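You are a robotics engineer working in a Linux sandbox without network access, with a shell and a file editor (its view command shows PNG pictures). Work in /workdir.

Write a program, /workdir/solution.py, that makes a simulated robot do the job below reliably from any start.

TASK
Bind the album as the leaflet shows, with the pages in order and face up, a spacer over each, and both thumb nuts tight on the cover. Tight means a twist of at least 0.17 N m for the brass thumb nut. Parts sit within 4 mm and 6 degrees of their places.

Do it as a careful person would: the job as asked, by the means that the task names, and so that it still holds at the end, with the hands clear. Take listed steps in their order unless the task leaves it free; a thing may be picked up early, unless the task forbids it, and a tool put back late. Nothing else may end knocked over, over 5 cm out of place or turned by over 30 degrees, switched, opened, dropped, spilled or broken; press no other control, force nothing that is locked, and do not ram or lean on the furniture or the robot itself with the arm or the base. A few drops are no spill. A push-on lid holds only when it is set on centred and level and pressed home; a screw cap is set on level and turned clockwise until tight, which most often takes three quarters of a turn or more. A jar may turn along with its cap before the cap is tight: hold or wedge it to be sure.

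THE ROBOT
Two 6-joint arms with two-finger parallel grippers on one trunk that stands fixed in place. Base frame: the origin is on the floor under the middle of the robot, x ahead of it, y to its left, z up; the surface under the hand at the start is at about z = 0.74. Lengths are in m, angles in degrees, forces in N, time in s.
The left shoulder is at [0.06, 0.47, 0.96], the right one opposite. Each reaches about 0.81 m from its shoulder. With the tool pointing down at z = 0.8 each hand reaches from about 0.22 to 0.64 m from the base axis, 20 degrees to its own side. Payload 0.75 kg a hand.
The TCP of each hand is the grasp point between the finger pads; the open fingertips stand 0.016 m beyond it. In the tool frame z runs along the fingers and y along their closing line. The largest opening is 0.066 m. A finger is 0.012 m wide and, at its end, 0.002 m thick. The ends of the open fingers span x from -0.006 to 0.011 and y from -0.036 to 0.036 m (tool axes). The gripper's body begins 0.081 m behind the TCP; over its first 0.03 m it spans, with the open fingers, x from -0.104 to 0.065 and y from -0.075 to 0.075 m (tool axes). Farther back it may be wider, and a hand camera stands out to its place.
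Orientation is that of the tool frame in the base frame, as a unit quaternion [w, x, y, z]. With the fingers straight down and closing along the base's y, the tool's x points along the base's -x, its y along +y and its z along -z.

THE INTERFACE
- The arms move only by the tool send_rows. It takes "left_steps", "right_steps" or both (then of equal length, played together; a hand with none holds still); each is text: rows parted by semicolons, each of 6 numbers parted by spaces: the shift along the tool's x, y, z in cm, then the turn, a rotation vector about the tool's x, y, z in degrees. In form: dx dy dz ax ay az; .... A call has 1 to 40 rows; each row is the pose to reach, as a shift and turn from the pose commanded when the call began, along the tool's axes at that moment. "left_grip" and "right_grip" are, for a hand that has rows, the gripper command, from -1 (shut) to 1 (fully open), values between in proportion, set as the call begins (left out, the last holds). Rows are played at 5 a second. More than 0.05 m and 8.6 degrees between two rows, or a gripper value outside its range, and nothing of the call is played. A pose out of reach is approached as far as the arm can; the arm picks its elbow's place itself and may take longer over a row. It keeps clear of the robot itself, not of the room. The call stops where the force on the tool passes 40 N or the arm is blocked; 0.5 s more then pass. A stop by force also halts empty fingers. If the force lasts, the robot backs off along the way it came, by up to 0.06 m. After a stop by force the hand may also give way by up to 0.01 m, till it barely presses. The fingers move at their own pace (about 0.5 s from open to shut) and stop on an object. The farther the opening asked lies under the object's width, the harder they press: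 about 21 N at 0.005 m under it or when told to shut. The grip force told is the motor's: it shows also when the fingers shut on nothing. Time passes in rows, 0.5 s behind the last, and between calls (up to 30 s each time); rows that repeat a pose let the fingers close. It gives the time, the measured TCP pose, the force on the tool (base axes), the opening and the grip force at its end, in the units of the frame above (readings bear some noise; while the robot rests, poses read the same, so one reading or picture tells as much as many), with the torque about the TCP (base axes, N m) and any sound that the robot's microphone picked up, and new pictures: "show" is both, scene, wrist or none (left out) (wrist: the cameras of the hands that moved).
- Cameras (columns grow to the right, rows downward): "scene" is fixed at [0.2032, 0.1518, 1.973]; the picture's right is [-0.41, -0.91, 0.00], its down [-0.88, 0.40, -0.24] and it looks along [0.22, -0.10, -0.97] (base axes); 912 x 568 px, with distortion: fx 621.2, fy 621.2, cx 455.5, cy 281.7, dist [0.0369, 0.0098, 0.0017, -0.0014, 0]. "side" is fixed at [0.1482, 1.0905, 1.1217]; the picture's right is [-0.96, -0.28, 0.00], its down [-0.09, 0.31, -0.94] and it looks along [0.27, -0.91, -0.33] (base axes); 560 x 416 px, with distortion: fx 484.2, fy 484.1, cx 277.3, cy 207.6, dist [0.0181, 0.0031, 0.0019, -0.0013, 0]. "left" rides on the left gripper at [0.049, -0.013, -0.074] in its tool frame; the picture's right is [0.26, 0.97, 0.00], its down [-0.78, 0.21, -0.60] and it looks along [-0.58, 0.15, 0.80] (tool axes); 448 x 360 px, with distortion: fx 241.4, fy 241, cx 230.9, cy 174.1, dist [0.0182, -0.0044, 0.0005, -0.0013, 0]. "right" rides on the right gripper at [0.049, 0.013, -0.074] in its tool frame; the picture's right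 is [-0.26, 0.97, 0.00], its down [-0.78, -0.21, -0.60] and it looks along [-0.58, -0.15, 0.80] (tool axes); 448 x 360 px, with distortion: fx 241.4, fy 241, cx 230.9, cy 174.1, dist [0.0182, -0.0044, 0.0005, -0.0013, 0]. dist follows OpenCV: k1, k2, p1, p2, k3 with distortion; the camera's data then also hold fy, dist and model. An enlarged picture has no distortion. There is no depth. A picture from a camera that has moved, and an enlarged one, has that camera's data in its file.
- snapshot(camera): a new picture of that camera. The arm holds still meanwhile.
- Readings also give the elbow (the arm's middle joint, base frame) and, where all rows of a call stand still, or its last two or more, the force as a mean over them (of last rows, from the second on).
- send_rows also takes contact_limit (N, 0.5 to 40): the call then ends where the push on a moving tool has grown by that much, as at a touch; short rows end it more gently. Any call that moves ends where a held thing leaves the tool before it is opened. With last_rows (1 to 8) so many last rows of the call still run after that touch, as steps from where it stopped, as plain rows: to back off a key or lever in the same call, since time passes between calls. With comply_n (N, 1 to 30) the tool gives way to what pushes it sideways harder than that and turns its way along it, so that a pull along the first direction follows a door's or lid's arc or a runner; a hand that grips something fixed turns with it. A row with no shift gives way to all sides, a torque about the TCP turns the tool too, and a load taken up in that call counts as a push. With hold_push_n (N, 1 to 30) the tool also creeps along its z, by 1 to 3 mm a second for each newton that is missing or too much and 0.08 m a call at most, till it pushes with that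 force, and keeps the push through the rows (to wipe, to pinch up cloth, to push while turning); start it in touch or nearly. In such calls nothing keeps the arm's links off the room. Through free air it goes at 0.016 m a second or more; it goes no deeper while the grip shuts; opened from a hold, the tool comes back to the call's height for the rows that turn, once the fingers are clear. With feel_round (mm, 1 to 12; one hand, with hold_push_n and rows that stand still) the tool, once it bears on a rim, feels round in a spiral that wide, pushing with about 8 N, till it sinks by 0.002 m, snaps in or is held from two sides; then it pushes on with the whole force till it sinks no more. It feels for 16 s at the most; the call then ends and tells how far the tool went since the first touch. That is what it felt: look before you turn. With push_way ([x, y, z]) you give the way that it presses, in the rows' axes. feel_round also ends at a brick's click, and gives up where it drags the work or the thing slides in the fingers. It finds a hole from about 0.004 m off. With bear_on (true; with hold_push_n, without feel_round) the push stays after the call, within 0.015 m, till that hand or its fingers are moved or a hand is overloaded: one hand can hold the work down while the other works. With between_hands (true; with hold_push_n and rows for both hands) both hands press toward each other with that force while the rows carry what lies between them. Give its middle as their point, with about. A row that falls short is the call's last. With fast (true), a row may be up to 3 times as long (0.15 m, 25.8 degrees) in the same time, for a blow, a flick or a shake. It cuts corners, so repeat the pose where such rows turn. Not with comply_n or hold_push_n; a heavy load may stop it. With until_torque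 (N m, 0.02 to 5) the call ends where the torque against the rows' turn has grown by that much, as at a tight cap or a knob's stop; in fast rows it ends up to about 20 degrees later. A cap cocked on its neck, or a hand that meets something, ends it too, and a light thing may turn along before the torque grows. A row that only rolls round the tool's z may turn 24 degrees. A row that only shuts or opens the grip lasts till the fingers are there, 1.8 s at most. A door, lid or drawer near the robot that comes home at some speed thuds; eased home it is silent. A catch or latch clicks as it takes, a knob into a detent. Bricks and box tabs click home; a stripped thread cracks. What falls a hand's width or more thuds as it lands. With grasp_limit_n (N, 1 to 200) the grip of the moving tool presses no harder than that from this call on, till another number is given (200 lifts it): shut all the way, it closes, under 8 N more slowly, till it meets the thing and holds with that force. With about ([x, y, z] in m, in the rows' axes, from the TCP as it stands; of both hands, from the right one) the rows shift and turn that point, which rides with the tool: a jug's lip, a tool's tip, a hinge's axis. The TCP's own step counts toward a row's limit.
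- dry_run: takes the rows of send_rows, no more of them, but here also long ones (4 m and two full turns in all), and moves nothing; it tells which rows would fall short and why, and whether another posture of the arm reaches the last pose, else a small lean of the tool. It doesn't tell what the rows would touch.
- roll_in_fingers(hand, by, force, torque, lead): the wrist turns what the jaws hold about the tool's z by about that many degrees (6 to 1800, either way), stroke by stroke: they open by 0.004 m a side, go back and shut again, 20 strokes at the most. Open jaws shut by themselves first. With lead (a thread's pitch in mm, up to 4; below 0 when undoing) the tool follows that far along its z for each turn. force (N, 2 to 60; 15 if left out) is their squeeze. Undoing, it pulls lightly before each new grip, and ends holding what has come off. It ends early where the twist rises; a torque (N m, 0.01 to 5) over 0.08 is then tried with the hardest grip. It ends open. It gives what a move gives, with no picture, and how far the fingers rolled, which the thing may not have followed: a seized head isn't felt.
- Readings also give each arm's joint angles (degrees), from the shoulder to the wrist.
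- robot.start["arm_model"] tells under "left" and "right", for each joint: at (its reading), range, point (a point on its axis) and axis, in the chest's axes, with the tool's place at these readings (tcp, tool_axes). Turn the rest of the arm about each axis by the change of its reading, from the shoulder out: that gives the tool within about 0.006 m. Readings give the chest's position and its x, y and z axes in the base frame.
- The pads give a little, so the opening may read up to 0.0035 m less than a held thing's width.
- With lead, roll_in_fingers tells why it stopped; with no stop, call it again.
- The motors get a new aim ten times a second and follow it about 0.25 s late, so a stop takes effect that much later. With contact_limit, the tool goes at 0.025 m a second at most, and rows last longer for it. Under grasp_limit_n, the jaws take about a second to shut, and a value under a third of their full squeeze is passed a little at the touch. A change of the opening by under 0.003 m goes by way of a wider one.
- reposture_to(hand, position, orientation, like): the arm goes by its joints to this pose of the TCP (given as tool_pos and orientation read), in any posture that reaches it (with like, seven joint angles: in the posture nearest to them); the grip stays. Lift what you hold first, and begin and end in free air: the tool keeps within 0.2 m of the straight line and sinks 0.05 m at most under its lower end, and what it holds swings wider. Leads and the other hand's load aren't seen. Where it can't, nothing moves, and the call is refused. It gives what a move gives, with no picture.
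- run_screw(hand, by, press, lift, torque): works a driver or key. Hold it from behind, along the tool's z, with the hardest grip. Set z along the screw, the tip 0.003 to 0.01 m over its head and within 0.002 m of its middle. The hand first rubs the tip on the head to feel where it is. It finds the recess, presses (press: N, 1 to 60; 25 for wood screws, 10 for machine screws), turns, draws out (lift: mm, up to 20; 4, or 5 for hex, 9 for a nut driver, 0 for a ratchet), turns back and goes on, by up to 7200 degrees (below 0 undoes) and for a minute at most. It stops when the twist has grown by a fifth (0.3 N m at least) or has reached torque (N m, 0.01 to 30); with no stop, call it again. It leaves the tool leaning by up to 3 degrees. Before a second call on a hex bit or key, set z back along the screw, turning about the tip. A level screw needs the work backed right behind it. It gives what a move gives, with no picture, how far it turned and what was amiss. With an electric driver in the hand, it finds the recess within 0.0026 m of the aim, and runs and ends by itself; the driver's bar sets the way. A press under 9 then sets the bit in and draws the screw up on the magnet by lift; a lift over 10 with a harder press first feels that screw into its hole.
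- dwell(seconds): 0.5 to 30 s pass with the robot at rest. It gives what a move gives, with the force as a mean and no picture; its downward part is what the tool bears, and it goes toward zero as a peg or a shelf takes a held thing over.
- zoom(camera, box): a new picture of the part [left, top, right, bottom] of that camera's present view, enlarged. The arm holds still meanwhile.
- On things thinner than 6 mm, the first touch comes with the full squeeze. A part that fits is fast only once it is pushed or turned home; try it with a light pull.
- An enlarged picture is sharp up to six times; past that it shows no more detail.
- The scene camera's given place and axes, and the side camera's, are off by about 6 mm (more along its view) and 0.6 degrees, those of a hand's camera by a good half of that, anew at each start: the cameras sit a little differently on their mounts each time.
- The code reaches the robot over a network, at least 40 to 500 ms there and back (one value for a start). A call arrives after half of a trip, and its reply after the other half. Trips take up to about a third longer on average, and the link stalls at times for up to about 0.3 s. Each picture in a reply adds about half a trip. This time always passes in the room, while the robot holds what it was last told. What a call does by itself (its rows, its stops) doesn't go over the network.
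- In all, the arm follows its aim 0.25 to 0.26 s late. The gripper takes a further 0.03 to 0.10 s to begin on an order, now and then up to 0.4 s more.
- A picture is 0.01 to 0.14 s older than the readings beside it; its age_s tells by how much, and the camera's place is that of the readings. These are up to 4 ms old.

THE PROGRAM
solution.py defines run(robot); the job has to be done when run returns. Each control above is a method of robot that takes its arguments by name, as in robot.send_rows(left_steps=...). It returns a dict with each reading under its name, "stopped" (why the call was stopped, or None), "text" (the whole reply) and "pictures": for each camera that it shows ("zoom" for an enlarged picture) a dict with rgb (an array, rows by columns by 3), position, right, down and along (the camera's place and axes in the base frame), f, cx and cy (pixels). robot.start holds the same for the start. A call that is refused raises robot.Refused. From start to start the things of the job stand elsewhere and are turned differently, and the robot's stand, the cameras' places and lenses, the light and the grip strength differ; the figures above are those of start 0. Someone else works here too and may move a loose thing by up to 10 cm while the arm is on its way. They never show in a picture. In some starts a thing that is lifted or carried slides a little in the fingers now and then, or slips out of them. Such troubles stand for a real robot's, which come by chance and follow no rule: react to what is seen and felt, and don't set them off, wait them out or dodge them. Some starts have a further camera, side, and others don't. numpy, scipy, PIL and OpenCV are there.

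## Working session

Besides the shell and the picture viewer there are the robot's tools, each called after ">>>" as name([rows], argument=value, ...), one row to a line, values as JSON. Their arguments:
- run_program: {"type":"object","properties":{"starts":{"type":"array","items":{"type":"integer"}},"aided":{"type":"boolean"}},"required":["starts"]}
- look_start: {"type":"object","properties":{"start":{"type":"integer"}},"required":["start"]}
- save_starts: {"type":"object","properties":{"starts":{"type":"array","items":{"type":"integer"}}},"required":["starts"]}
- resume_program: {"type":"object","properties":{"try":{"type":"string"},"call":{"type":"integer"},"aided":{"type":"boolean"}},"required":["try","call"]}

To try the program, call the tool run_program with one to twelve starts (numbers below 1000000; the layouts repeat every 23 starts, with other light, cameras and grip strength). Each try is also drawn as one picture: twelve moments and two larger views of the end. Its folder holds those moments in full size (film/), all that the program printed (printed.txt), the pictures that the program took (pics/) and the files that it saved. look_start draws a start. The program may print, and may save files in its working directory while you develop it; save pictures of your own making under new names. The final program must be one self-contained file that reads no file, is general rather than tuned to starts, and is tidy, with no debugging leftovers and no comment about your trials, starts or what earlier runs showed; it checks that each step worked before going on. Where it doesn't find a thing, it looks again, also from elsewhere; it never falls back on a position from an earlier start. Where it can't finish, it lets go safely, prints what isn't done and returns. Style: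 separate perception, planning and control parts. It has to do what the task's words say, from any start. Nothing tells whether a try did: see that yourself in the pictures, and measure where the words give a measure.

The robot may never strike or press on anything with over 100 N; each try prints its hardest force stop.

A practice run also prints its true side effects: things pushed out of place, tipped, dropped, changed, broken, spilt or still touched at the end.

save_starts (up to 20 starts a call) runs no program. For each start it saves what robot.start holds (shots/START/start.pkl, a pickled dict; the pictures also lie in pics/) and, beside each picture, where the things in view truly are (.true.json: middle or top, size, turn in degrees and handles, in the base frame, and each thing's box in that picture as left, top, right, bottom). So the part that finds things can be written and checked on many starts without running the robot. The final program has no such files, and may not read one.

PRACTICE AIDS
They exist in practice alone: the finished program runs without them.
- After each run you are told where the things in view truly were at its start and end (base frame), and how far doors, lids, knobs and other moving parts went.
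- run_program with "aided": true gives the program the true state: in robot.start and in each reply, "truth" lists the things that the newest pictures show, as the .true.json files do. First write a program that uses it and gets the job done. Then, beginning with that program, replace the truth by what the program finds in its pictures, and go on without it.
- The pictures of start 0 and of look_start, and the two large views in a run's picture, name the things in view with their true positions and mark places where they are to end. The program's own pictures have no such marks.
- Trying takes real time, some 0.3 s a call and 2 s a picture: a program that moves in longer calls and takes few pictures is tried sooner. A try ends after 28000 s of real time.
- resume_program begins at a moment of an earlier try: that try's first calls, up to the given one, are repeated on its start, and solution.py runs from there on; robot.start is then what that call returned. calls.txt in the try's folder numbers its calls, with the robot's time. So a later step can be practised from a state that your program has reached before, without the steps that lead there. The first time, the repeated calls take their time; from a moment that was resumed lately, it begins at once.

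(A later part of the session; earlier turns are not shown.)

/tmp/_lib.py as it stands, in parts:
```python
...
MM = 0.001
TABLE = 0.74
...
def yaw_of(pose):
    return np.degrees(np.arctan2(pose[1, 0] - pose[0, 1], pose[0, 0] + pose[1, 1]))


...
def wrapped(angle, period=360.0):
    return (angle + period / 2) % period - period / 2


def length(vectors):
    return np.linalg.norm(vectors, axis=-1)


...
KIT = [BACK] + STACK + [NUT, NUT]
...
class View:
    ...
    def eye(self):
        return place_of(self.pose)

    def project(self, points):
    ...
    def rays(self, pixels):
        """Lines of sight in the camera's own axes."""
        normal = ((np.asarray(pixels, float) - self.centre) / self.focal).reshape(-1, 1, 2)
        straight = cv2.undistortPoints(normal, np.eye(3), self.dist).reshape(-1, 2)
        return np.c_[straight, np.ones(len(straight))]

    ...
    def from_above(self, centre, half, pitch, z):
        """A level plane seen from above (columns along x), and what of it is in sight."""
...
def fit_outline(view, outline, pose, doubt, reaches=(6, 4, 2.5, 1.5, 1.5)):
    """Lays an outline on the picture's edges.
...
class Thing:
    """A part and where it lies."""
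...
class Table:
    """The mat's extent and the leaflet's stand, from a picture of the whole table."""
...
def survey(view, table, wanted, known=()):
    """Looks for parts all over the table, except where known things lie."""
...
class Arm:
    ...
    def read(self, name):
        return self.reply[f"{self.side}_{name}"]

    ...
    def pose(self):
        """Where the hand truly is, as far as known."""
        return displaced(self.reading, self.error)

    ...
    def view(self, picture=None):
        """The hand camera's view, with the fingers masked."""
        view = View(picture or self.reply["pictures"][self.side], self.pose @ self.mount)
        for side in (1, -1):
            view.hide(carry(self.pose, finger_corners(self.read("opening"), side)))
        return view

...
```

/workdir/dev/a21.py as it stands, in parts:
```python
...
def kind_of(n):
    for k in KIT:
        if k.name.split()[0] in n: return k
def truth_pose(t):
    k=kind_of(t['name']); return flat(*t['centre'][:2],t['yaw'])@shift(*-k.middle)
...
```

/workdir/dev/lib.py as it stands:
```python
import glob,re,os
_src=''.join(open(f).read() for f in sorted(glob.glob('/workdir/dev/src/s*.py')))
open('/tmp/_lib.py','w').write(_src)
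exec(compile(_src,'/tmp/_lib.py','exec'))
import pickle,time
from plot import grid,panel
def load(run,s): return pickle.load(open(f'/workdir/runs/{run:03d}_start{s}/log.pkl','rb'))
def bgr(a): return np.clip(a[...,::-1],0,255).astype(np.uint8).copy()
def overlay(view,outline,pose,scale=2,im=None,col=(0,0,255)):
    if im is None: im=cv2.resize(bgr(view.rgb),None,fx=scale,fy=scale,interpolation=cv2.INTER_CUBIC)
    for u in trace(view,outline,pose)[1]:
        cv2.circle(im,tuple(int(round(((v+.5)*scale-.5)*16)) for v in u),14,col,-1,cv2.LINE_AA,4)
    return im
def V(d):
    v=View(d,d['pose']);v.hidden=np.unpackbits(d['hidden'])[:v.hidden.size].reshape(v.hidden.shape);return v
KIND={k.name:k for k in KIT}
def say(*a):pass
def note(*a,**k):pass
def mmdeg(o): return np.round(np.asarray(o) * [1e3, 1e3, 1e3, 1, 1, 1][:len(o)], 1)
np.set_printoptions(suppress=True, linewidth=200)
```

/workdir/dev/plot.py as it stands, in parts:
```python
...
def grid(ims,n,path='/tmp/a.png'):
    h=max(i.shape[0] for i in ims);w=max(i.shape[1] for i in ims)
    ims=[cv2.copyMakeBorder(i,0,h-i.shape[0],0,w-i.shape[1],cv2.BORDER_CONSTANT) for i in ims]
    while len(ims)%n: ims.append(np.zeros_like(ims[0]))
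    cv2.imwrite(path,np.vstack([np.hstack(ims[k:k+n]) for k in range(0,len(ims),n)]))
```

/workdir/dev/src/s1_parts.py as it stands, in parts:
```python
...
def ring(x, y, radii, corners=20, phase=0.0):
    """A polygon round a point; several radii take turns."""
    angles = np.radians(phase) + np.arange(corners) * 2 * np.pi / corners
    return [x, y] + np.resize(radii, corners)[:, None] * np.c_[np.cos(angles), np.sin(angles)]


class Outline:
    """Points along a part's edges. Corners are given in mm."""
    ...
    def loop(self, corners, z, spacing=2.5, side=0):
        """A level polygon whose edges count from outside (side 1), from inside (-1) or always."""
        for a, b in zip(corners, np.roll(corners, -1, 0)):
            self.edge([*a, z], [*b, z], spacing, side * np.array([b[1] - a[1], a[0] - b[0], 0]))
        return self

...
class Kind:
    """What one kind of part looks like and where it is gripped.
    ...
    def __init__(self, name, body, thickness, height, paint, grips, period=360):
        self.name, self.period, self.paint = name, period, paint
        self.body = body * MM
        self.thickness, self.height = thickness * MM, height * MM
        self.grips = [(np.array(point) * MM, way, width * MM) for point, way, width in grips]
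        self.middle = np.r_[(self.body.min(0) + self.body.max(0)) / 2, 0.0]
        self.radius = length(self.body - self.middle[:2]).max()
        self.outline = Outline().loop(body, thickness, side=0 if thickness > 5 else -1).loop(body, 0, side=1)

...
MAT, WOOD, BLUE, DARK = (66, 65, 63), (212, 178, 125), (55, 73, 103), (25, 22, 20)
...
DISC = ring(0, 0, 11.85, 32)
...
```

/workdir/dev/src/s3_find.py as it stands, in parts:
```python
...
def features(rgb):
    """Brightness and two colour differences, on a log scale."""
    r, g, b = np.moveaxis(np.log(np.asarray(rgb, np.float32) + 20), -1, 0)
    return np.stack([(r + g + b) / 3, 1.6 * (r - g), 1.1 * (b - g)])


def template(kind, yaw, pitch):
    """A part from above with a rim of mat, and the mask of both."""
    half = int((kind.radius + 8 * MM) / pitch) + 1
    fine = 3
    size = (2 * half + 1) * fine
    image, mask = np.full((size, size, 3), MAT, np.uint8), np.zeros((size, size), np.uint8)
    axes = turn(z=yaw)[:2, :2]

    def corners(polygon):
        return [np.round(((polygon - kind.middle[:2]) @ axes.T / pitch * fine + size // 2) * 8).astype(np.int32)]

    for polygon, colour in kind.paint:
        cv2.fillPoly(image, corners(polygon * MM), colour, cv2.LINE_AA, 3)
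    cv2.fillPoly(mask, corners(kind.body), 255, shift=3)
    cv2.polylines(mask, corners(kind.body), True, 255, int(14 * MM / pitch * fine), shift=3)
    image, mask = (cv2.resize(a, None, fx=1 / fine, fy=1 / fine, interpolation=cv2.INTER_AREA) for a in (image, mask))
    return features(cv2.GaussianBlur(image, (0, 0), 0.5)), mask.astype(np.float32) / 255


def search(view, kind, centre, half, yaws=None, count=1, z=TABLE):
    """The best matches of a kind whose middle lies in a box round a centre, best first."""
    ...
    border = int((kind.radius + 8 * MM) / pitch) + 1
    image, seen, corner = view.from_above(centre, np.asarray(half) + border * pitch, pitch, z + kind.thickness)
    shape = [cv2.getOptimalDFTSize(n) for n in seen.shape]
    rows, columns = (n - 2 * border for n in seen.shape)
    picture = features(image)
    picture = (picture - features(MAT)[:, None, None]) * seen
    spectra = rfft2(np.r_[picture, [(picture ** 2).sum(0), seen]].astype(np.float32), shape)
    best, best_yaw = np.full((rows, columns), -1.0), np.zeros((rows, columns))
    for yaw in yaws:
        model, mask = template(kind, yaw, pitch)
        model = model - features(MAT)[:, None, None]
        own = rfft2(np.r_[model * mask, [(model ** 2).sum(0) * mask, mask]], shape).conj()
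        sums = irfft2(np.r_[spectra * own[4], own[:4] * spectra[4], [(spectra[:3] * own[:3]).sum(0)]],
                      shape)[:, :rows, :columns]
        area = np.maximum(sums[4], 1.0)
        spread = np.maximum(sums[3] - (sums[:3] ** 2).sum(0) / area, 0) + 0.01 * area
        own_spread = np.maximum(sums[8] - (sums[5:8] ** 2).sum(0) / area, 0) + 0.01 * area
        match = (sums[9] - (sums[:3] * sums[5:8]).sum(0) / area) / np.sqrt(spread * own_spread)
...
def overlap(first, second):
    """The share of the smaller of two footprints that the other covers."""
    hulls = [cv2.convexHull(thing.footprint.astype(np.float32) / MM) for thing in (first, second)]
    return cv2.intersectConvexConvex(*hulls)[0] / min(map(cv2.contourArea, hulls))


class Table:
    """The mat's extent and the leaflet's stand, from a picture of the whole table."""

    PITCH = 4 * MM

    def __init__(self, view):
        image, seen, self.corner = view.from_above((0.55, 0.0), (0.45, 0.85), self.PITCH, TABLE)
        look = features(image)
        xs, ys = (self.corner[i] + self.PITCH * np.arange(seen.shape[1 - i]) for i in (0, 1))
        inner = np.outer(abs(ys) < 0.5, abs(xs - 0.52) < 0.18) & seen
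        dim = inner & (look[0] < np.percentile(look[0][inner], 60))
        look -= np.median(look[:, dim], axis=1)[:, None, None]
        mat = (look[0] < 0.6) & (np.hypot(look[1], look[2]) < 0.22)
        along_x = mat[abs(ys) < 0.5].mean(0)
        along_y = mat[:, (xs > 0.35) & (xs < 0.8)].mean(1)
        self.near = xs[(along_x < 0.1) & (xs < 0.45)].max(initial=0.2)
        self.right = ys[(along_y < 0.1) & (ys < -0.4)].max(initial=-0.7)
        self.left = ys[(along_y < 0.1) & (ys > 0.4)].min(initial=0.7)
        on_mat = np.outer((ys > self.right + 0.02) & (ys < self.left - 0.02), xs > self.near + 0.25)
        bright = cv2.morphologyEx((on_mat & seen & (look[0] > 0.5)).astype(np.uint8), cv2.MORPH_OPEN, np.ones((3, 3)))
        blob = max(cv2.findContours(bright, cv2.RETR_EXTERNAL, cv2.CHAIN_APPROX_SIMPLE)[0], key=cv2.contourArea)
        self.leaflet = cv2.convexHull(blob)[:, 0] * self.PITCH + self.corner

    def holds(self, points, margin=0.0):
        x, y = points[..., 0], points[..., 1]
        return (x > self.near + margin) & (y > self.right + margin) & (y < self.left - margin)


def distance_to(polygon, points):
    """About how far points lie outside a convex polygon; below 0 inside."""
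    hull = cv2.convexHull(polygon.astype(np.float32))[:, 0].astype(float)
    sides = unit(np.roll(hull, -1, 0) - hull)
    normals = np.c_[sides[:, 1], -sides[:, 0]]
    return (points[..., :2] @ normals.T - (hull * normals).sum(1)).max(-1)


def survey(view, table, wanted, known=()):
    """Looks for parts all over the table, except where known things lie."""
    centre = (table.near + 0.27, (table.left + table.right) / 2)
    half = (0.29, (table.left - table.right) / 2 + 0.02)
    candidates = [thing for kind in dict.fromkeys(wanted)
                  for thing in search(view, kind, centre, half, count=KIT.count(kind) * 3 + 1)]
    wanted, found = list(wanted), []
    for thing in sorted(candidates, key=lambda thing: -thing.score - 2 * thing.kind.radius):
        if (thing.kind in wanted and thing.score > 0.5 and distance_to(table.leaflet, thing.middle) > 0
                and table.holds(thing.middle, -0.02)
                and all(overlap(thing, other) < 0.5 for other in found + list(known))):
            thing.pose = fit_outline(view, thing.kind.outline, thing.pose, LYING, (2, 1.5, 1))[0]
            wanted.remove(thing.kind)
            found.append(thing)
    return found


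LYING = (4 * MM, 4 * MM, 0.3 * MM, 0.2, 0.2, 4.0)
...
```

```bash
cd /workdir/dev; cat > c1.py <<'E'
# survey against the truth, on logged scene pictures
from lib import *
from a21 import kind_of,truth_pose
import sys,glob
def scenes(runs=(31,32)):
    for f in sorted(sum((glob.glob(f'../runs/{r:03d}_start*/log.pkl') for r in runs),[]),key=lambda f:int(f.split('start')[1].split('/')[0])):
        s=int(f.split('start')[1].split('/')[0]);L=pickle.load(open(f,'rb'))
        m=[k for t,k in L if t=='map'];tr=[k['reply']['truth'] for t,k in L if t=='call' and k['name']=='snapshot']
        if m: yield s,V(m[0]['view']),[Thing(kind_of(t['name']),truth_pose(t)) for t in tr[0] if 'leaf' not in t['name']]
if __name__=='__main__':
  ims=[];only=[int(a) for a in sys.argv[1:]]
  for s,v,T in scenes():
    if only and s not in only: continue
    t0=time.time();tb=Table(v);F=survey(v,tb,KIT);bad=[];E=[]
    for th in F:
        t=min((t for t in T if t.kind is th.kind),key=lambda t:length(t.middle-th.middle));E.append((th.middle-t.middle)[:2])
    b=np.median(E,0)
    for th,e in zip(F,E):
        t=min((t for t in T if t.kind is th.kind),key=lambda t:length(t.middle-th.middle));dy=wrapped(yaw_of(th.pose)-yaw_of(t.pose),th.kind.period or 1)
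        if length(e-b)>0.006 or abs(dy)>4 or th.score<0.62: bad.append(f'{th.kind.name[:4]} {th.score:.2f} {np.round((e-b)*1e3)} {dy:.0f}')
    print(s,len(F),len(T),'%.1fs'%(time.time()-t0),np.round([tb.near,tb.left,tb.right,tb.leaflet[:,0].min()],2),np.round(b*1e3),bad,flush=True)
    im=bgr(v.rgb)
    for th in F: overlay(v,th.kind.outline,th.pose,1,im)
    cv2.polylines(im,[v.project(np.c_[tb.leaflet,0*tb.leaflet[:,0]+TABLE]).astype(np.int32)],True,(0,255,0));ims.append(im)
  grid(ims[:4],2)
E
python c1.py; python c1.py 30 24 >/dev/null
```

```text
23 14 14 3.1s [ 0.29  0.7  -0.56  0.74] [9. 2.] []
24 14 14 3.0s [ 0.23  0.65 -0.61  0.59] [-7. -2.] ['nut 0.56 [-0. -0.] -0']
25 14 14 3.1s [ 0.23  0.7  -0.6   0.65] [3. 6.] []
26 14 14 2.5s [ 0.22  0.65 -0.61  0.67] [-7. -3.] ['nut 0.61 [-0. -0.] 0']
27 14 14 2.8s [ 0.28  0.7  -0.56  0.71] [2. 2.] []
28 14 14 3.0s [ 0.33  0.6  -0.66  0.72] [3. 0.] []
29 14 14 3.4s [ 0.2   0.7  -0.7   0.45] [-3.  5.] ['spac 0.65 [  13. -157.] 39']
30 12 14 3.2s [ 0.23  0.65 -0.7   0.67] [-2. -1.] []
31 14 14 2.7s [ 0.23  0.7  -0.46  0.62] [-1. -0.] []
32 14 14 3.3s [ 0.33  0.64 -0.62  0.76] [-1. -6.] []
33 14 14 3.1s [ 0.28  0.66 -0.6   0.71] [-3.  6.] []
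34 14 14 3.7s [ 0.28  0.7  -0.7   0.71] [0. 2.] ['nut 0.56 [0. 1.] -0']
```

View /tmp/a.png

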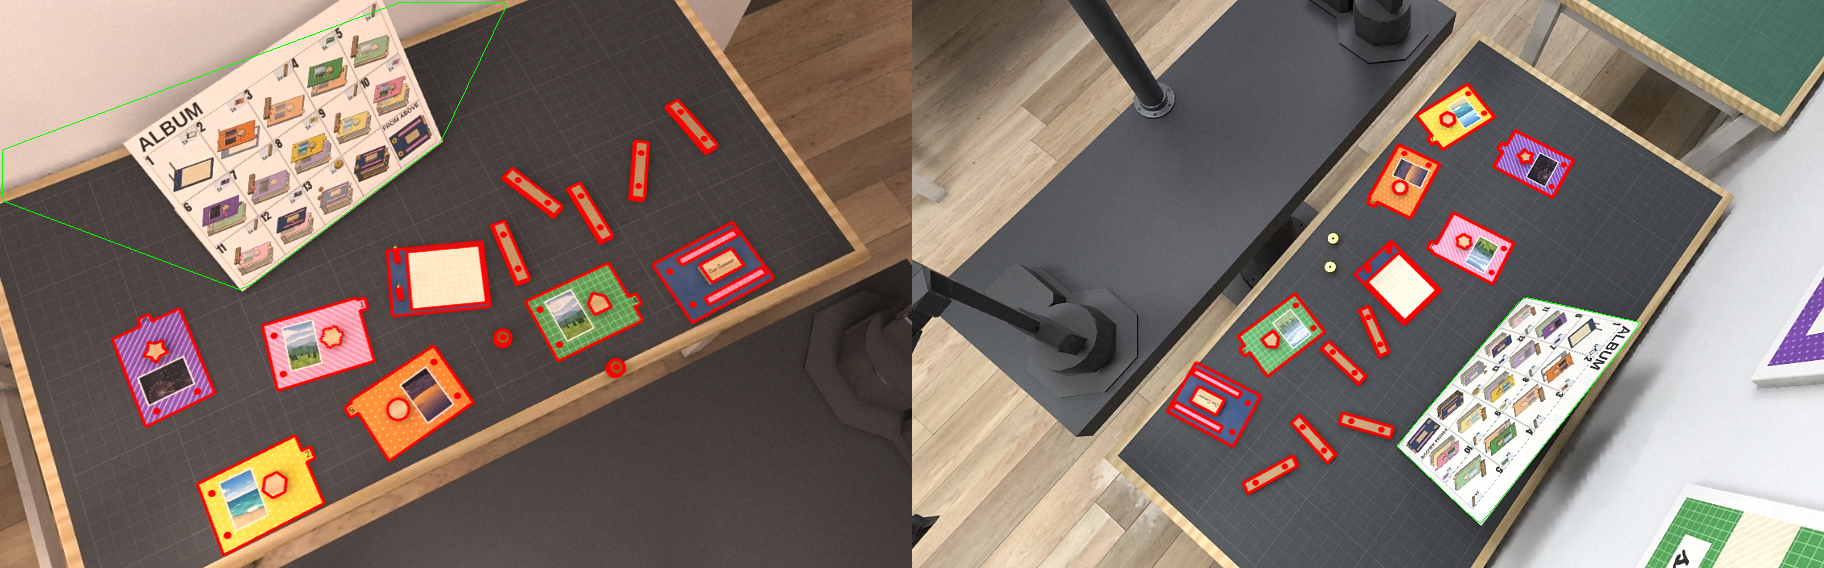

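```bash
cd /workdir/dev; python c1.py 29 34 >/dev/null
```

```text
(no output)
```

View /tmp/a.png

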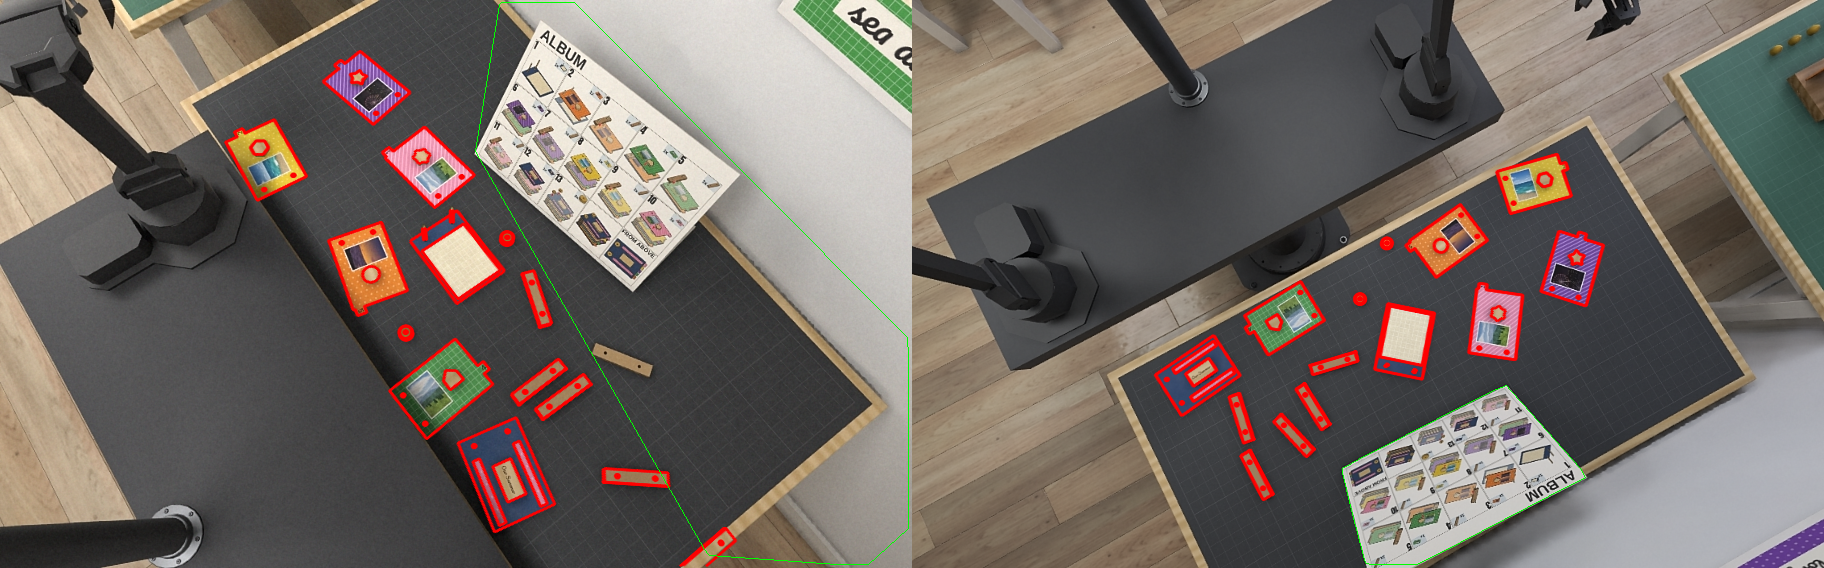

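```bash
cd /workdir/dev; python - <<'E'
p='src/s3_find.py';s=open(p).read()
a=s.index('class Table:');b=s.index('def distance_to')
s=s[:a]+'''class Table:
    """The mat's extent and the leaflet's stand, from a picture of the whole table."""

    PITCH, DEPTH, WIDTH = 4 * MM, 0.66, 1.26

    def __init__(self, view):
        image, seen, corner = view.from_above((0.55, 0.0), (0.45, 0.85), self.PITCH, TABLE)
        look = features(image)
        xs, ys = (corner[i] + self.PITCH * np.arange(seen.shape[1 - i]) for i in (0, 1))
        inner = np.outer(abs(ys) < 0.45, abs(xs - 0.52) < 0.18) & seen
        dim = inner & (look[0] < np.percentile(look[0][inner], 60))
        look -= np.median(look[:, dim], axis=1)[:, None, None]
        grey = seen & (np.hypot(look[1], look[2]) < 0.25)
        mat = grey & (look[0] < 0.6)

        def rim(band, axis):
            return (mat & band).sum(axis) < 0.1 * (seen & band).sum(axis) - 0.5

        self.near = xs[rim((abs(ys) < 0.45)[:, None], 0) & (xs < 0.45)].max(initial=0.19)
        sides = rim((xs > self.near + 0.02) & (xs < self.near + self.DEPTH - 0.02), 1)
        right, left = ys[sides & (ys < -0.35)].max(initial=-1), ys[sides & (ys > 0.35)].min(initial=1)
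        middle = np.mean([y for y, found in ((right + self.WIDTH / 2, right > -1), (left - self.WIDTH / 2, left < 1))
                          if found] or [0])
        self.right, self.left = max(right, middle - self.WIDTH / 2), min(left, middle + self.WIDTH / 2)
        far_half = np.outer((ys > self.right + 0.02) & (ys < self.left - 0.02),
                            (xs > self.near + 0.25) & (xs < self.near + self.DEPTH - 0.03))
        white = (far_half & grey & (look[0] > 0.7)).astype(np.uint8)
        blob = max(cv2.findContours(white, cv2.RETR_EXTERNAL, cv2.CHAIN_APPROX_SIMPLE)[0], key=cv2.contourArea)
        filled = cv2.drawContours(0 * white, [blob], 0, 1, cv2.FILLED)
        sheet = cv2.findNonZero(cv2.morphologyEx(filled, cv2.MORPH_OPEN, np.ones((3, 3))))
        self.leaflet = cv2.convexHull(sheet)[:, 0] * self.PITCH + corner

    def holds(self, points, margin=0.0):
        x, y = points[..., 0], points[..., 1]
        return ((x > self.near + margin) & (x < self.near + self.DEPTH - margin)
                & (y > self.right + margin) & (y < self.left - margin))


'''+s[b:]
s=s.replace('def template(kind, yaw, pitch):','def template(kind, paint, yaw, pitch):').replace('for polygon, colour in kind.paint:','for polygon, colour in paint:')
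s=s.replace('''    for yaw in yaws:
        model, mask = template(kind, yaw, pitch)''','''    for yaw, paint in itertools.product(yaws, kind.paints):
        model, mask = template(kind, paint, yaw, pitch)''')
a=s.index('def survey');b=s.index('LYING = ')
s=s[:a]+'''def survey(view, table, wanted, known=(), centre=None, half=None):
    """Looks for parts all over the table or in a box, except where known things lie."""
    if centre is None:
        centre = (table.near + 0.29, (table.left + table.right) / 2)
        half = (0.31, (table.left - table.right) / 2)
    candidates = [thing for kind in dict.fromkeys(wanted)
                  for thing in search(view, kind, centre, half, count=KIT.count(kind) * 3 + 1)]
    wanted, found = list(wanted), []
    for thing in sorted(candidates, key=lambda thing: -thing.score - 2 * thing.kind.radius):
        if (thing.kind in wanted and thing.score > 0.5 and distance_to(table.leaflet, thing.middle) > 0
                and table.holds(thing.middle, -0.012 if thing.kind is NUT else 0.005)
                and all(overlap(thing, other) < 0.5 for other in found + list(known))):
            thing.pose = fit_outline(view, thing.kind.outline, thing.pose, LYING, (2, 1.5, 1))[0]
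            wanted.remove(thing.kind)
            found.append(thing)
    return found


'''+s[b:]
open(p,'w').write(s)
p='src/s1_parts.py';s=open(p).read()
s=s.replace('self.name, self.period, self.paint = name, period, paint','self.name, self.period, self.paints = name, period, [paint]')
a=s.index('DISC = ');b=s.index('STACK = ')
s=s[:a]+'''DISC, BORE = ring(0, 0, 12, 32), ring(0, 0, 2.65, 16)
NUT = Kind("nut", DISC, 12, 12, [(DISC, (135, 102, 42)), (BORE, DARK)],
           [((0, 0, 2), way, 24) for way in range(0, 180, 15)], period=0)
NUT.paints.append([(DISC, (255, 240, 150)), (BORE, (70, 55, 25))])
NUT.outline = Outline().loop(DISC, 12, 1.0).loop(DISC, 3, 1.0, side=1).loop(BORE, 12)

'''+s[b:]
open(p,'w').write(s)
E
python c1.py; python - <<'E'
from c1 import *
S={s:v for s,v,T in scenes()}
for s,px in((34,[(103,368),(591,110)]),(29,[(205,138),(515,566)]),(30,[(173,436),(543,15)])):
    v=S[s];r=v.rays(px)@v.pose[:3,:3].T
    print(s,np.round(v.eye,2),[ (z,np.round((v.eye+r*((z-v.eye[2])/r[:,2:]))[:,:2].ravel(),3).tolist()) for z in(0.78,0.82,0.86)])
E
```

```text
23 14 14 3.7s [ 0.29  0.7  -0.56  0.74] [9. 2.] []
24 14 14 2.8s [ 0.22  0.65 -0.61  0.59] [-7. -2.] ['nut 0.56 [-0. -0.] 0']
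25 14 14 3.2s [ 0.23  0.66 -0.6   0.65] [3. 6.] []
26 14 14 3.1s [ 0.22  0.65 -0.61  0.67] [-7. -3.] ['nut 0.60 [-0. -0.] 0']
27 14 14 3.3s [ 0.28  0.7  -0.56  0.71] [2. 2.] []
28 14 14 3.4s [ 0.33  0.6  -0.66  0.73] [3. 0.] []
29 14 14 2.9s [ 0.19  0.75 -0.51  0.59] [-3.  5.] []
30 14 14 3.8s [ 0.23  0.65 -0.61  0.67] [-2. -1.] []
31 14 14 3.4s [ 0.23  0.8  -0.46  0.63] [-1. -0.] []
32 14 14 3.5s [ 0.33  0.65 -0.61  0.76] [-1. -6.] []
33 14 14 3.5s [ 0.28  0.66 -0.6   0.71] [-3.  6.] []
34 14 14 3.3s [ 0.28  0.8  -0.46  0.71] [0. 2.] []
34 [0.48 0.08 1.96] [(0.78, [0.163, -0.622, 0.162, 0.626]), (0.82, [0.174, -0.599, 0.173, 0.608]), (0.86, [0.185, -0.575, 0.184, 0.589])]
29 [ 0.16 -0.21  1.89] [(0.78, [0.162, 0.635, 0.183, -0.342]), (0.82, [0.161, 0.604, 0.182, -0.337]), (0.86, [0.161, 0.574, 0.181, -0.333])]
30 [ 0.58 -0.25  1.89] [(0.78, [0.168, -0.611, 0.157, 0.638]), (0.82, [0.183, -0.598, 0.172, 0.606]), (0.86, [0.198, -0.585, 0.187, 0.574])]
```

```bash
cd /workdir; ls; ls dev dev/src; wc -l dev/src/*; cat dev/src/s0_base.py dev/src/s1_parts.py
```

```text
dev
pics
runs
shots
solution.py
start0
dev:
a12.py
a13.py
a14.py
a15.py
a16.py
a17.py
a18.py
a19.py
a20.py
a21.py
a22.py
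a23.py
b1.py
b2.py
b3.py
b4.py
b5.py
b6.py
b7.py
b8.py
b9.py
build.sh
c1.py
devlog.py
e1.py
e2.py
e3.py
e4.py
e5.py
e6.py
e7.py
e8.py
e9.py
explib.py
gridlib.py
layouts.py
lib.py
plot.py
simplan.py
src
x1.py
x2.py
x3.py
x4.py
x5.py

dev/src:
s0_base.py
s1_parts.py
s2_vision.py
s3_find.py
s4_plan.py
s5_arm.py
s6_job.py
s7_bind.py
  167 dev/src/s0_base.py
  175 dev/src/s1_parts.py
  241 dev/src/s2_vision.py
  169 dev/src/s3_find.py
  174 dev/src/s4_plan.py
  178 dev/src/s5_arm.py
  182 dev/src/s6_job.py
  160 dev/src/s7_bind.py
 1446 total
"""Binds a post album with two arms.

The right arm threads every part on the posts while the left arm's camera
watches from the side. Both arms carry parts to where the right arm can work.
Poses are 4x4 matrices. A hand's pose is that of the point between its
fingertips, with the tool's axes. Lengths are in m, angles in degrees.
"""
import itertools

import cv2
import numpy as np
from scipy.fft import irfft2, rfft2
from scipy.ndimage import map_coordinates
from scipy.spatial.transform import Rotation

MM = 0.001
TABLE = 0.74
UP = np.array([0.0, 0.0, 1.0])


class Trouble(Exception):
    """A step did not work."""


# =============================================================================
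# Geometry
# =============================================================================

def shift(x=0.0, y=0.0, z=0.0):
    pose = np.eye(4)
    pose[:3, 3] = x, y, z
    return pose


def turn(x=0.0, y=0.0, z=0.0):
    """The pose of a rotation vector."""
    pose = np.eye(4)
    pose[:3, :3] = cv2.Rodrigues(np.radians([x, y, z]))[0]
    return pose


def flat(x, y, yaw, z=TABLE):
    return shift(x, y, z) @ turn(z=yaw)


def inverse(pose):
    return np.linalg.inv(pose)


def place_of(pose):
    return pose[:3, 3].copy()


def yaw_of(pose):
    return np.degrees(np.arctan2(pose[1, 0] - pose[0, 1], pose[0, 0] + pose[1, 1]))


def lean_of(pose):
    return np.degrees(np.arccos(min(1.0, abs(pose[2, 2]))))


def turn_of(pose):
    return Rotation.from_matrix(pose[:3, :3]).as_rotvec(degrees=True)


def carry(pose, points):
    return np.asarray(points, float) @ pose[:3, :3].T + pose[:3, 3]


def offset(start, end):
    """Shift and rotation vector, in outer axes, that take one pose to another."""
    return np.r_[place_of(end) - place_of(start), turn_of(end @ inverse(start))]


def displaced(pose, by):
    """The pose after an offset."""
    result = turn(*by[3:]) @ pose
    result[:3, 3] = pose[:3, 3] + by[:3]
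    return result


def raised(pose, height):
    return shift(z=height) @ pose


def wrapped(angle, period=360.0):
    return (angle + period / 2) % period - period / 2


def length(vectors):
    return np.linalg.norm(vectors, axis=-1)


def unit(vectors):
    return vectors / np.maximum(length(vectors), 1e-12)[..., None]


DOWN = turn(y=180)


# =============================================================================
# The arms' build
# =============================================================================

TIP = shift(0.0026, 0.0, 0.016)


class Linkage:
    """Kinematics, sag and friction of one arm."""

    UPPER, CRANK, FORE, HAND = 0.3, 0.06, 0.3, 0.2
    LOWEST = np.array([-110.0, -60.0, 26.0, -75.0, 12.0, -173.0])
    HIGHEST = np.array([110.0, 68.0, 150.0, 75.0, 123.0, 173.0])

    def __init__(self, side):
        self.mirror = -1 if side == "left" else 1
        self.shoulder = np.array([0.06, -0.47 * self.mirror, 0.96])

    def frames(self, q):
        """The frame at each joint, and the hand's."""
        m = self.mirror
        links = (shift(*self.shoulder) @ turn(z=m * q[0]), turn(y=q[1]),
                 shift(self.CRANK, 0, self.UPPER) @ turn(y=q[2]),
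                 shift(z=self.FORE) @ turn(z=m * q[3]), turn(y=q[4]), turn(z=m * q[5]),
                 shift(z=self.HAND) @ TIP)
        return list(itertools.accumulate(links, np.matmul))

    def hand(self, q):
        return self.frames(q)[-1]

    def joints(self, hand):
        """Joint angles for one hand pose or many; too far, the elbow comes out straight."""
        wrist = hand[..., :3, :] @ np.r_[-place_of(TIP) - self.HAND * UP, 1] - self.shoulder
        x, y, z = np.moveaxis(wrist, -1, 0)
        upper, crank = np.hypot(self.CRANK, self.UPPER), np.arctan2(self.CRANK, self.UPPER)
        bend = np.arccos(np.clip((length(wrist) ** 2 - upper ** 2 - self.FORE ** 2) / (2 * upper * self.FORE), -1, 1))
        slope = np.arctan2(np.hypot(x, y), z) + np.arctan2(upper * np.sin(bend), self.FORE + upper * np.cos(bend))
        swing = np.arctan2(y, x)
        across = np.stack([-np.sin(swing), np.cos(swing), 0 * x], -1)
        along = np.stack([np.cos(swing) * np.sin(slope), np.sin(swing) * np.sin(slope), np.cos(slope)], -1)
        rest = np.stack([np.cross(across, along), across, along], -2) @ hand[..., :3, :3]
        m = self.mirror
        return np.degrees(np.stack([m * swing, slope - bend - crank, bend + crank,
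                                    m * np.arctan2(rest[..., 1, 2], rest[..., 0, 2]),
                                    np.arccos(np.clip(rest[..., 2, 2], -1, 1)),
                                    m * np.arctan2(rest[..., 2, 1], -rest[..., 2, 0])], -1))

    def slack(self, hand):
        """Degrees to the nearest limit of a joint; below 0 the pose is out of reach."""
        q = self.joints(hand)
        return np.minimum(q - self.LOWEST, self.HIGHEST - q).min(-1)

    def axes(self, frames):
        m = self.mirror
        return np.array([m * frames[0][:3, 2], frames[1][:3, 1], frames[2][:3, 1],
                         m * frames[3][:3, 2], frames[4][:3, 1], m * frames[5][:3, 2]])

    def play(self, q):
        """Least and most that each joint comes to rest beyond its aim."""
        frames = self.frames(q)
        shoulder, _, elbow, wrist, _, _, hand = (place_of(frame) for frame in frames)
        fore = (wrist - elbow) + 0.5 * (hand - wrist)
        weights = [0 * UP, elbow - shoulder + 0.6 * fore, fore] + 2 * [hand - wrist] + [0 * UP]
        load = (self.axes(frames) * np.cross(weights, -UP)).sum(1)
        sag = load * [0, 3.3, 1.6, 3.3, 3.0, 0]
        friction = [0.27, 0.2, 0.3, 0.15, 0.12, 0.29] + abs(load) * [0, 1.45, 0.6, 0.5, 0.5, 0]
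        return sag - friction, sag + friction


# =============================================================================
# The parts
# =============================================================================

def box(x0, x1, y0, y1):
    return np.array([[x0, y0], [x1, y0], [x1, y1], [x0, y1]], float)


def ring(x, y, radii, corners=20, phase=0.0):
    """A polygon round a point; several radii take turns."""
    angles = np.radians(phase) + np.arange(corners) * 2 * np.pi / corners
    return [x, y] + np.resize(radii, corners)[:, None] * np.c_[np.cos(angles), np.sin(angles)]


class Outline:
    """Points along a part's edges. Corners are given in mm."""

    def __init__(self):
        self.rows = np.zeros((0, 9))
        self.rods = []

    def edge(self, start, end, spacing, side=(0, 0, 0)):
        """A straight edge; with a side, it shows only from that side."""
        start, end = np.array(start, float), np.array(end, float)
        count = max(1, int(length(end - start) / spacing))
        points = start + np.outer((np.arange(count) + 0.5) / count, end - start)
        rest = np.tile(np.r_[unit(end - start), side], (count, 1))
        self.rows = np.r_[self.rows, np.c_[points * MM, rest]]
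        return self

    def loop(self, corners, z, spacing=2.5, side=0):
        """A level polygon whose edges count from outside (side 1), from inside (-1) or always."""
        for a, b in zip(corners, np.roll(corners, -1, 0)):
            self.edge([*a, z], [*b, z], spacing, side * np.array([b[1] - a[1], a[0] - b[0], 0]))
        return self

    def rod(self, x, y, radius, heights):
        """An upright cylinder, whose flanks depend on the point of view."""
        self.rods.append((np.array([[x, y, z] for z in heights]) * MM, radius * MM))
        return self

    def seen_from(self, eye):
        points, tangents, sides = np.split(self.rows, 3, axis=1)
        facing = ((eye - points) * sides).sum(1) >= 0
        for axis, radius in self.rods:
            flank = radius * unit(np.cross(eye - axis[0], UP))
            points = np.r_[points, axis + flank, axis - flank]
            tangents = np.r_[tangents, np.tile(UP, (2 * len(axis), 1))]
            facing = np.r_[facing, np.ones(2 * len(axis), bool)]
        return points, tangents, facing


class Kind:
    """What one kind of part looks like and where it is gripped.

    A part's frame lies on its underside, midway between its holes, with x
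    away from the spine. Lengths are given in mm and kept in m.
    """

    def __init__(self, name, body, thickness, height, paint, grips, period=360):
        self.name, self.period, self.paints = name, period, [paint]
        self.body = body * MM
        self.thickness, self.height = thickness * MM, height * MM
        self.grips = [(np.array(point) * MM, way, width * MM) for point, way, width in grips]
        self.middle = np.r_[(self.body.min(0) + self.body.max(0)) / 2, 0.0]
        self.radius = length(self.body - self.middle[:2]).max()
        self.outline = Outline().loop(body, thickness, side=0 if thickness > 5 else -1).loop(body, 0, side=1)

    def with_holes(self):
        for y in POSTS:
            self.outline.loop(ring(0, y, 3.1, 12), self.thickness / MM)
        return self


POSTS = (-32, 32)
POST_TOP = 73 * MM
MAT, WOOD, BLUE, DARK = (66, 65, 63), (212, 178, 125), (55, 73, 103), (25, 22, 20)


def page(name, colour, photo, tab, ornament, ways):
    body = np.r_[box(-14, 138, -54, 54)[:2], box(138, 151, tab - 9, tab + 9), box(-14, 138, -54, 54)[2:]]
    paint = [(body, colour), (box(12.5, 62.5, -33, 41), (235, 232, 225)), (box(14.5, 60.5, -31, 4), photo[0]),
             (box(14.5, 60.5, 4, 39), photo[1]), (ornament, WOOD)]
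    grips = [((86 + out * np.cos(np.radians(way)), out * np.sin(np.radians(way)), 2), way, width)
             for way, width, out in ways]
    kind = Kind(name + " page", body, 2, 11, paint, grips).with_holes()
    kind.outline.loop(ornament, 11)
    return kind


HOUSE = np.array([[71, -15], [101, -15], [101, 5], [86, 18], [71, 5]], float)
PAGES = [
    page("orange", (238, 142, 58), ((70, 50, 80), (170, 100, 85)), -41, ring(86, 0, 16, 32),
         [(way, 32, 0) for way in range(0, 180, 20)]),
    page("green", (90, 160, 86), ((85, 115, 65), (185, 195, 210)), -20, HOUSE, [(0, 30, 0), (90, 33, 1.5)]),
    page("purple", (150, 92, 178), ((45, 40, 42), (55, 45, 48)), 0, ring(86, 0, (19, 11.5), 10, 90),
         [(way, 33, 2.5) for way in range(18, 360, 72)]),
    page("yellow", (240, 218, 75), ((130, 180, 170), (140, 180, 220)), 20, ring(86, 0, 18, 6),
         [(way, 31, 0) for way in (30, 90, 150)]),
    page("pink", (238, 155, 172), ((90, 125, 65), (180, 190, 205)), 41, ring(86, 0, (18, 16, 13, 16), 24),
         [(way, 31, 0) for way in (30, 90, 150)]),
]

BOARD, PLAQUE, LINING = box(-15.7, 139.7, -55.7, 55.7), box(44, 106, -17, 17), box(15, 135, -50, 50)
STRIPS = box(23, 134, 32, 44.5), box(23, 134, -44.5, -32)
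COVER = Kind("cover", BOARD, 5, 14, [(BOARD, BLUE), (PLAQUE, WOOD)] + [(s, (230, 140, 165)) for s in STRIPS],
             [((66, 0, 5), 90, 34)]).with_holes()
COVER.outline.loop(PLAQUE, 14).loop(STRIPS[0], 5).loop(STRIPS[1], 5)

BACK = Kind("back", BOARD, 5, 73, [(BOARD, BLUE), (LINING, (228, 215, 180))],
            [((0, y, 22), way, 5) for y in POSTS for way in range(-60, 61, 20)])
BACK.outline.loop(LINING, 5)
for post in POSTS:
    BACK.outline.rod(0, post, 2.5, range(8, 64, 4))

BAR = box(-11, 11, -54, 54)
SPACER = Kind("spacer", BAR, 9, 9, [(BAR, (175, 140, 98))] + [(ring(0, y, 3.1), DARK) for y in POSTS],
              [((0, 0, 0), 0, 22), ((0, 0, 0), 20, 27), ((0, 0, 0), -20, 27), ((0, 0, 0), 40, 37),
               ((0, 0, 0), -40, 37)], period=180).with_holes()
for corner in BAR:
    SPACER.outline.edge([*corner, 0.5], [*corner, 8.5], 1.0, [corner[0], 0, 0])

DISC, BORE = ring(0, 0, 12, 32), ring(0, 0, 2.65, 16)
NUT = Kind("nut", DISC, 12, 12, [(DISC, (135, 102, 42)), (BORE, DARK)],
           [((0, 0, 2), way, 24) for way in range(0, 180, 15)], period=0)
NUT.paints.append([(DISC, (255, 240, 150)), (BORE, (70, 55, 25))])
NUT.outline = Outline().loop(DISC, 12, 1.0).loop(DISC, 3, 1.0, side=1).loop(BORE, 12)

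STACK = [kind for sheet in PAGES for kind in (sheet, SPACER)] + [COVER]
KIT = [BACK] + STACK + [NUT, NUT]


def level_of(count):
    """The height of the stack with so many parts on the back."""
    return BACK.thickness + sum(kind.thickness for kind in STACK[:count])


def album_outline(count, whole):
    """The edges of the back and its posts under so many parts; if whole, also those of the parts."""
    outline = Outline().loop(BOARD, 4.7, 1.5, side=-1).loop(BOARD, 0.3, 1.5, side=1)
    for y in POSTS:
        outline.rod(0, y, 2.38, np.arange(level_of(count) / MM + 1.5, 72.5, 0.6))
        outline.loop(ring(0, y, 2.2, 12), 72.8, side=-1)
    if count == 0:
        outline.loop(LINING, 5)
    for index, kind in enumerate(STACK[:count] if whole else []):
        outline.rows = np.r_[outline.rows, kind.outline.rows + np.eye(9)[2] * level_of(index)]
    return outline


def block(kind, pose, margin):
    """The box that a part fills, grown by a margin in mm."""
    low, high = kind.body.min(0) / MM, kind.body.max(0) / MM
    return pose, (*low - margin, -margin), (*high + margin, kind.thickness / MM + margin)


def finger_outline(opening):
    """The edges of both fingers that stand out in the hand's own camera."""
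    outline = Outline()
    for side in (1, -1):
        tip = np.array([0.0, side * opening / 2 / MM, 0.0])
        inner, outer = np.array([-0.349, 0.095 * side, -1]), np.array([0.202, 0.431 * side, -1])
        heel, toe = tip + [-4.85, 0, 0], tip + [4.95, 1.93 * side, 0]
        outline.edge(tip + [-3, 0, 0], tip + [3, 0, 0], 0.6)
        outline.edge(heel + 2 * inner, heel + 20 * inner, 1.0).edge(toe + 2 * outer, toe + 14 * outer, 0.8)
    return outline


def finger_corners(opening, side):
    """Corners round one finger, in the hand's frame."""
    corners = np.array([[6, -1, 1], [-6, -1, 1], [6, 3, 1], [-6, 3, 1], [12, 9, -16], [-19, 2, -38],
                        [12, 45, -30], [0, 60, -45], [-25, 50, -60], [-29, 4, -62]])
    return (corners * MM + [0, opening / 2, 0]) * [1, side, 1]
```

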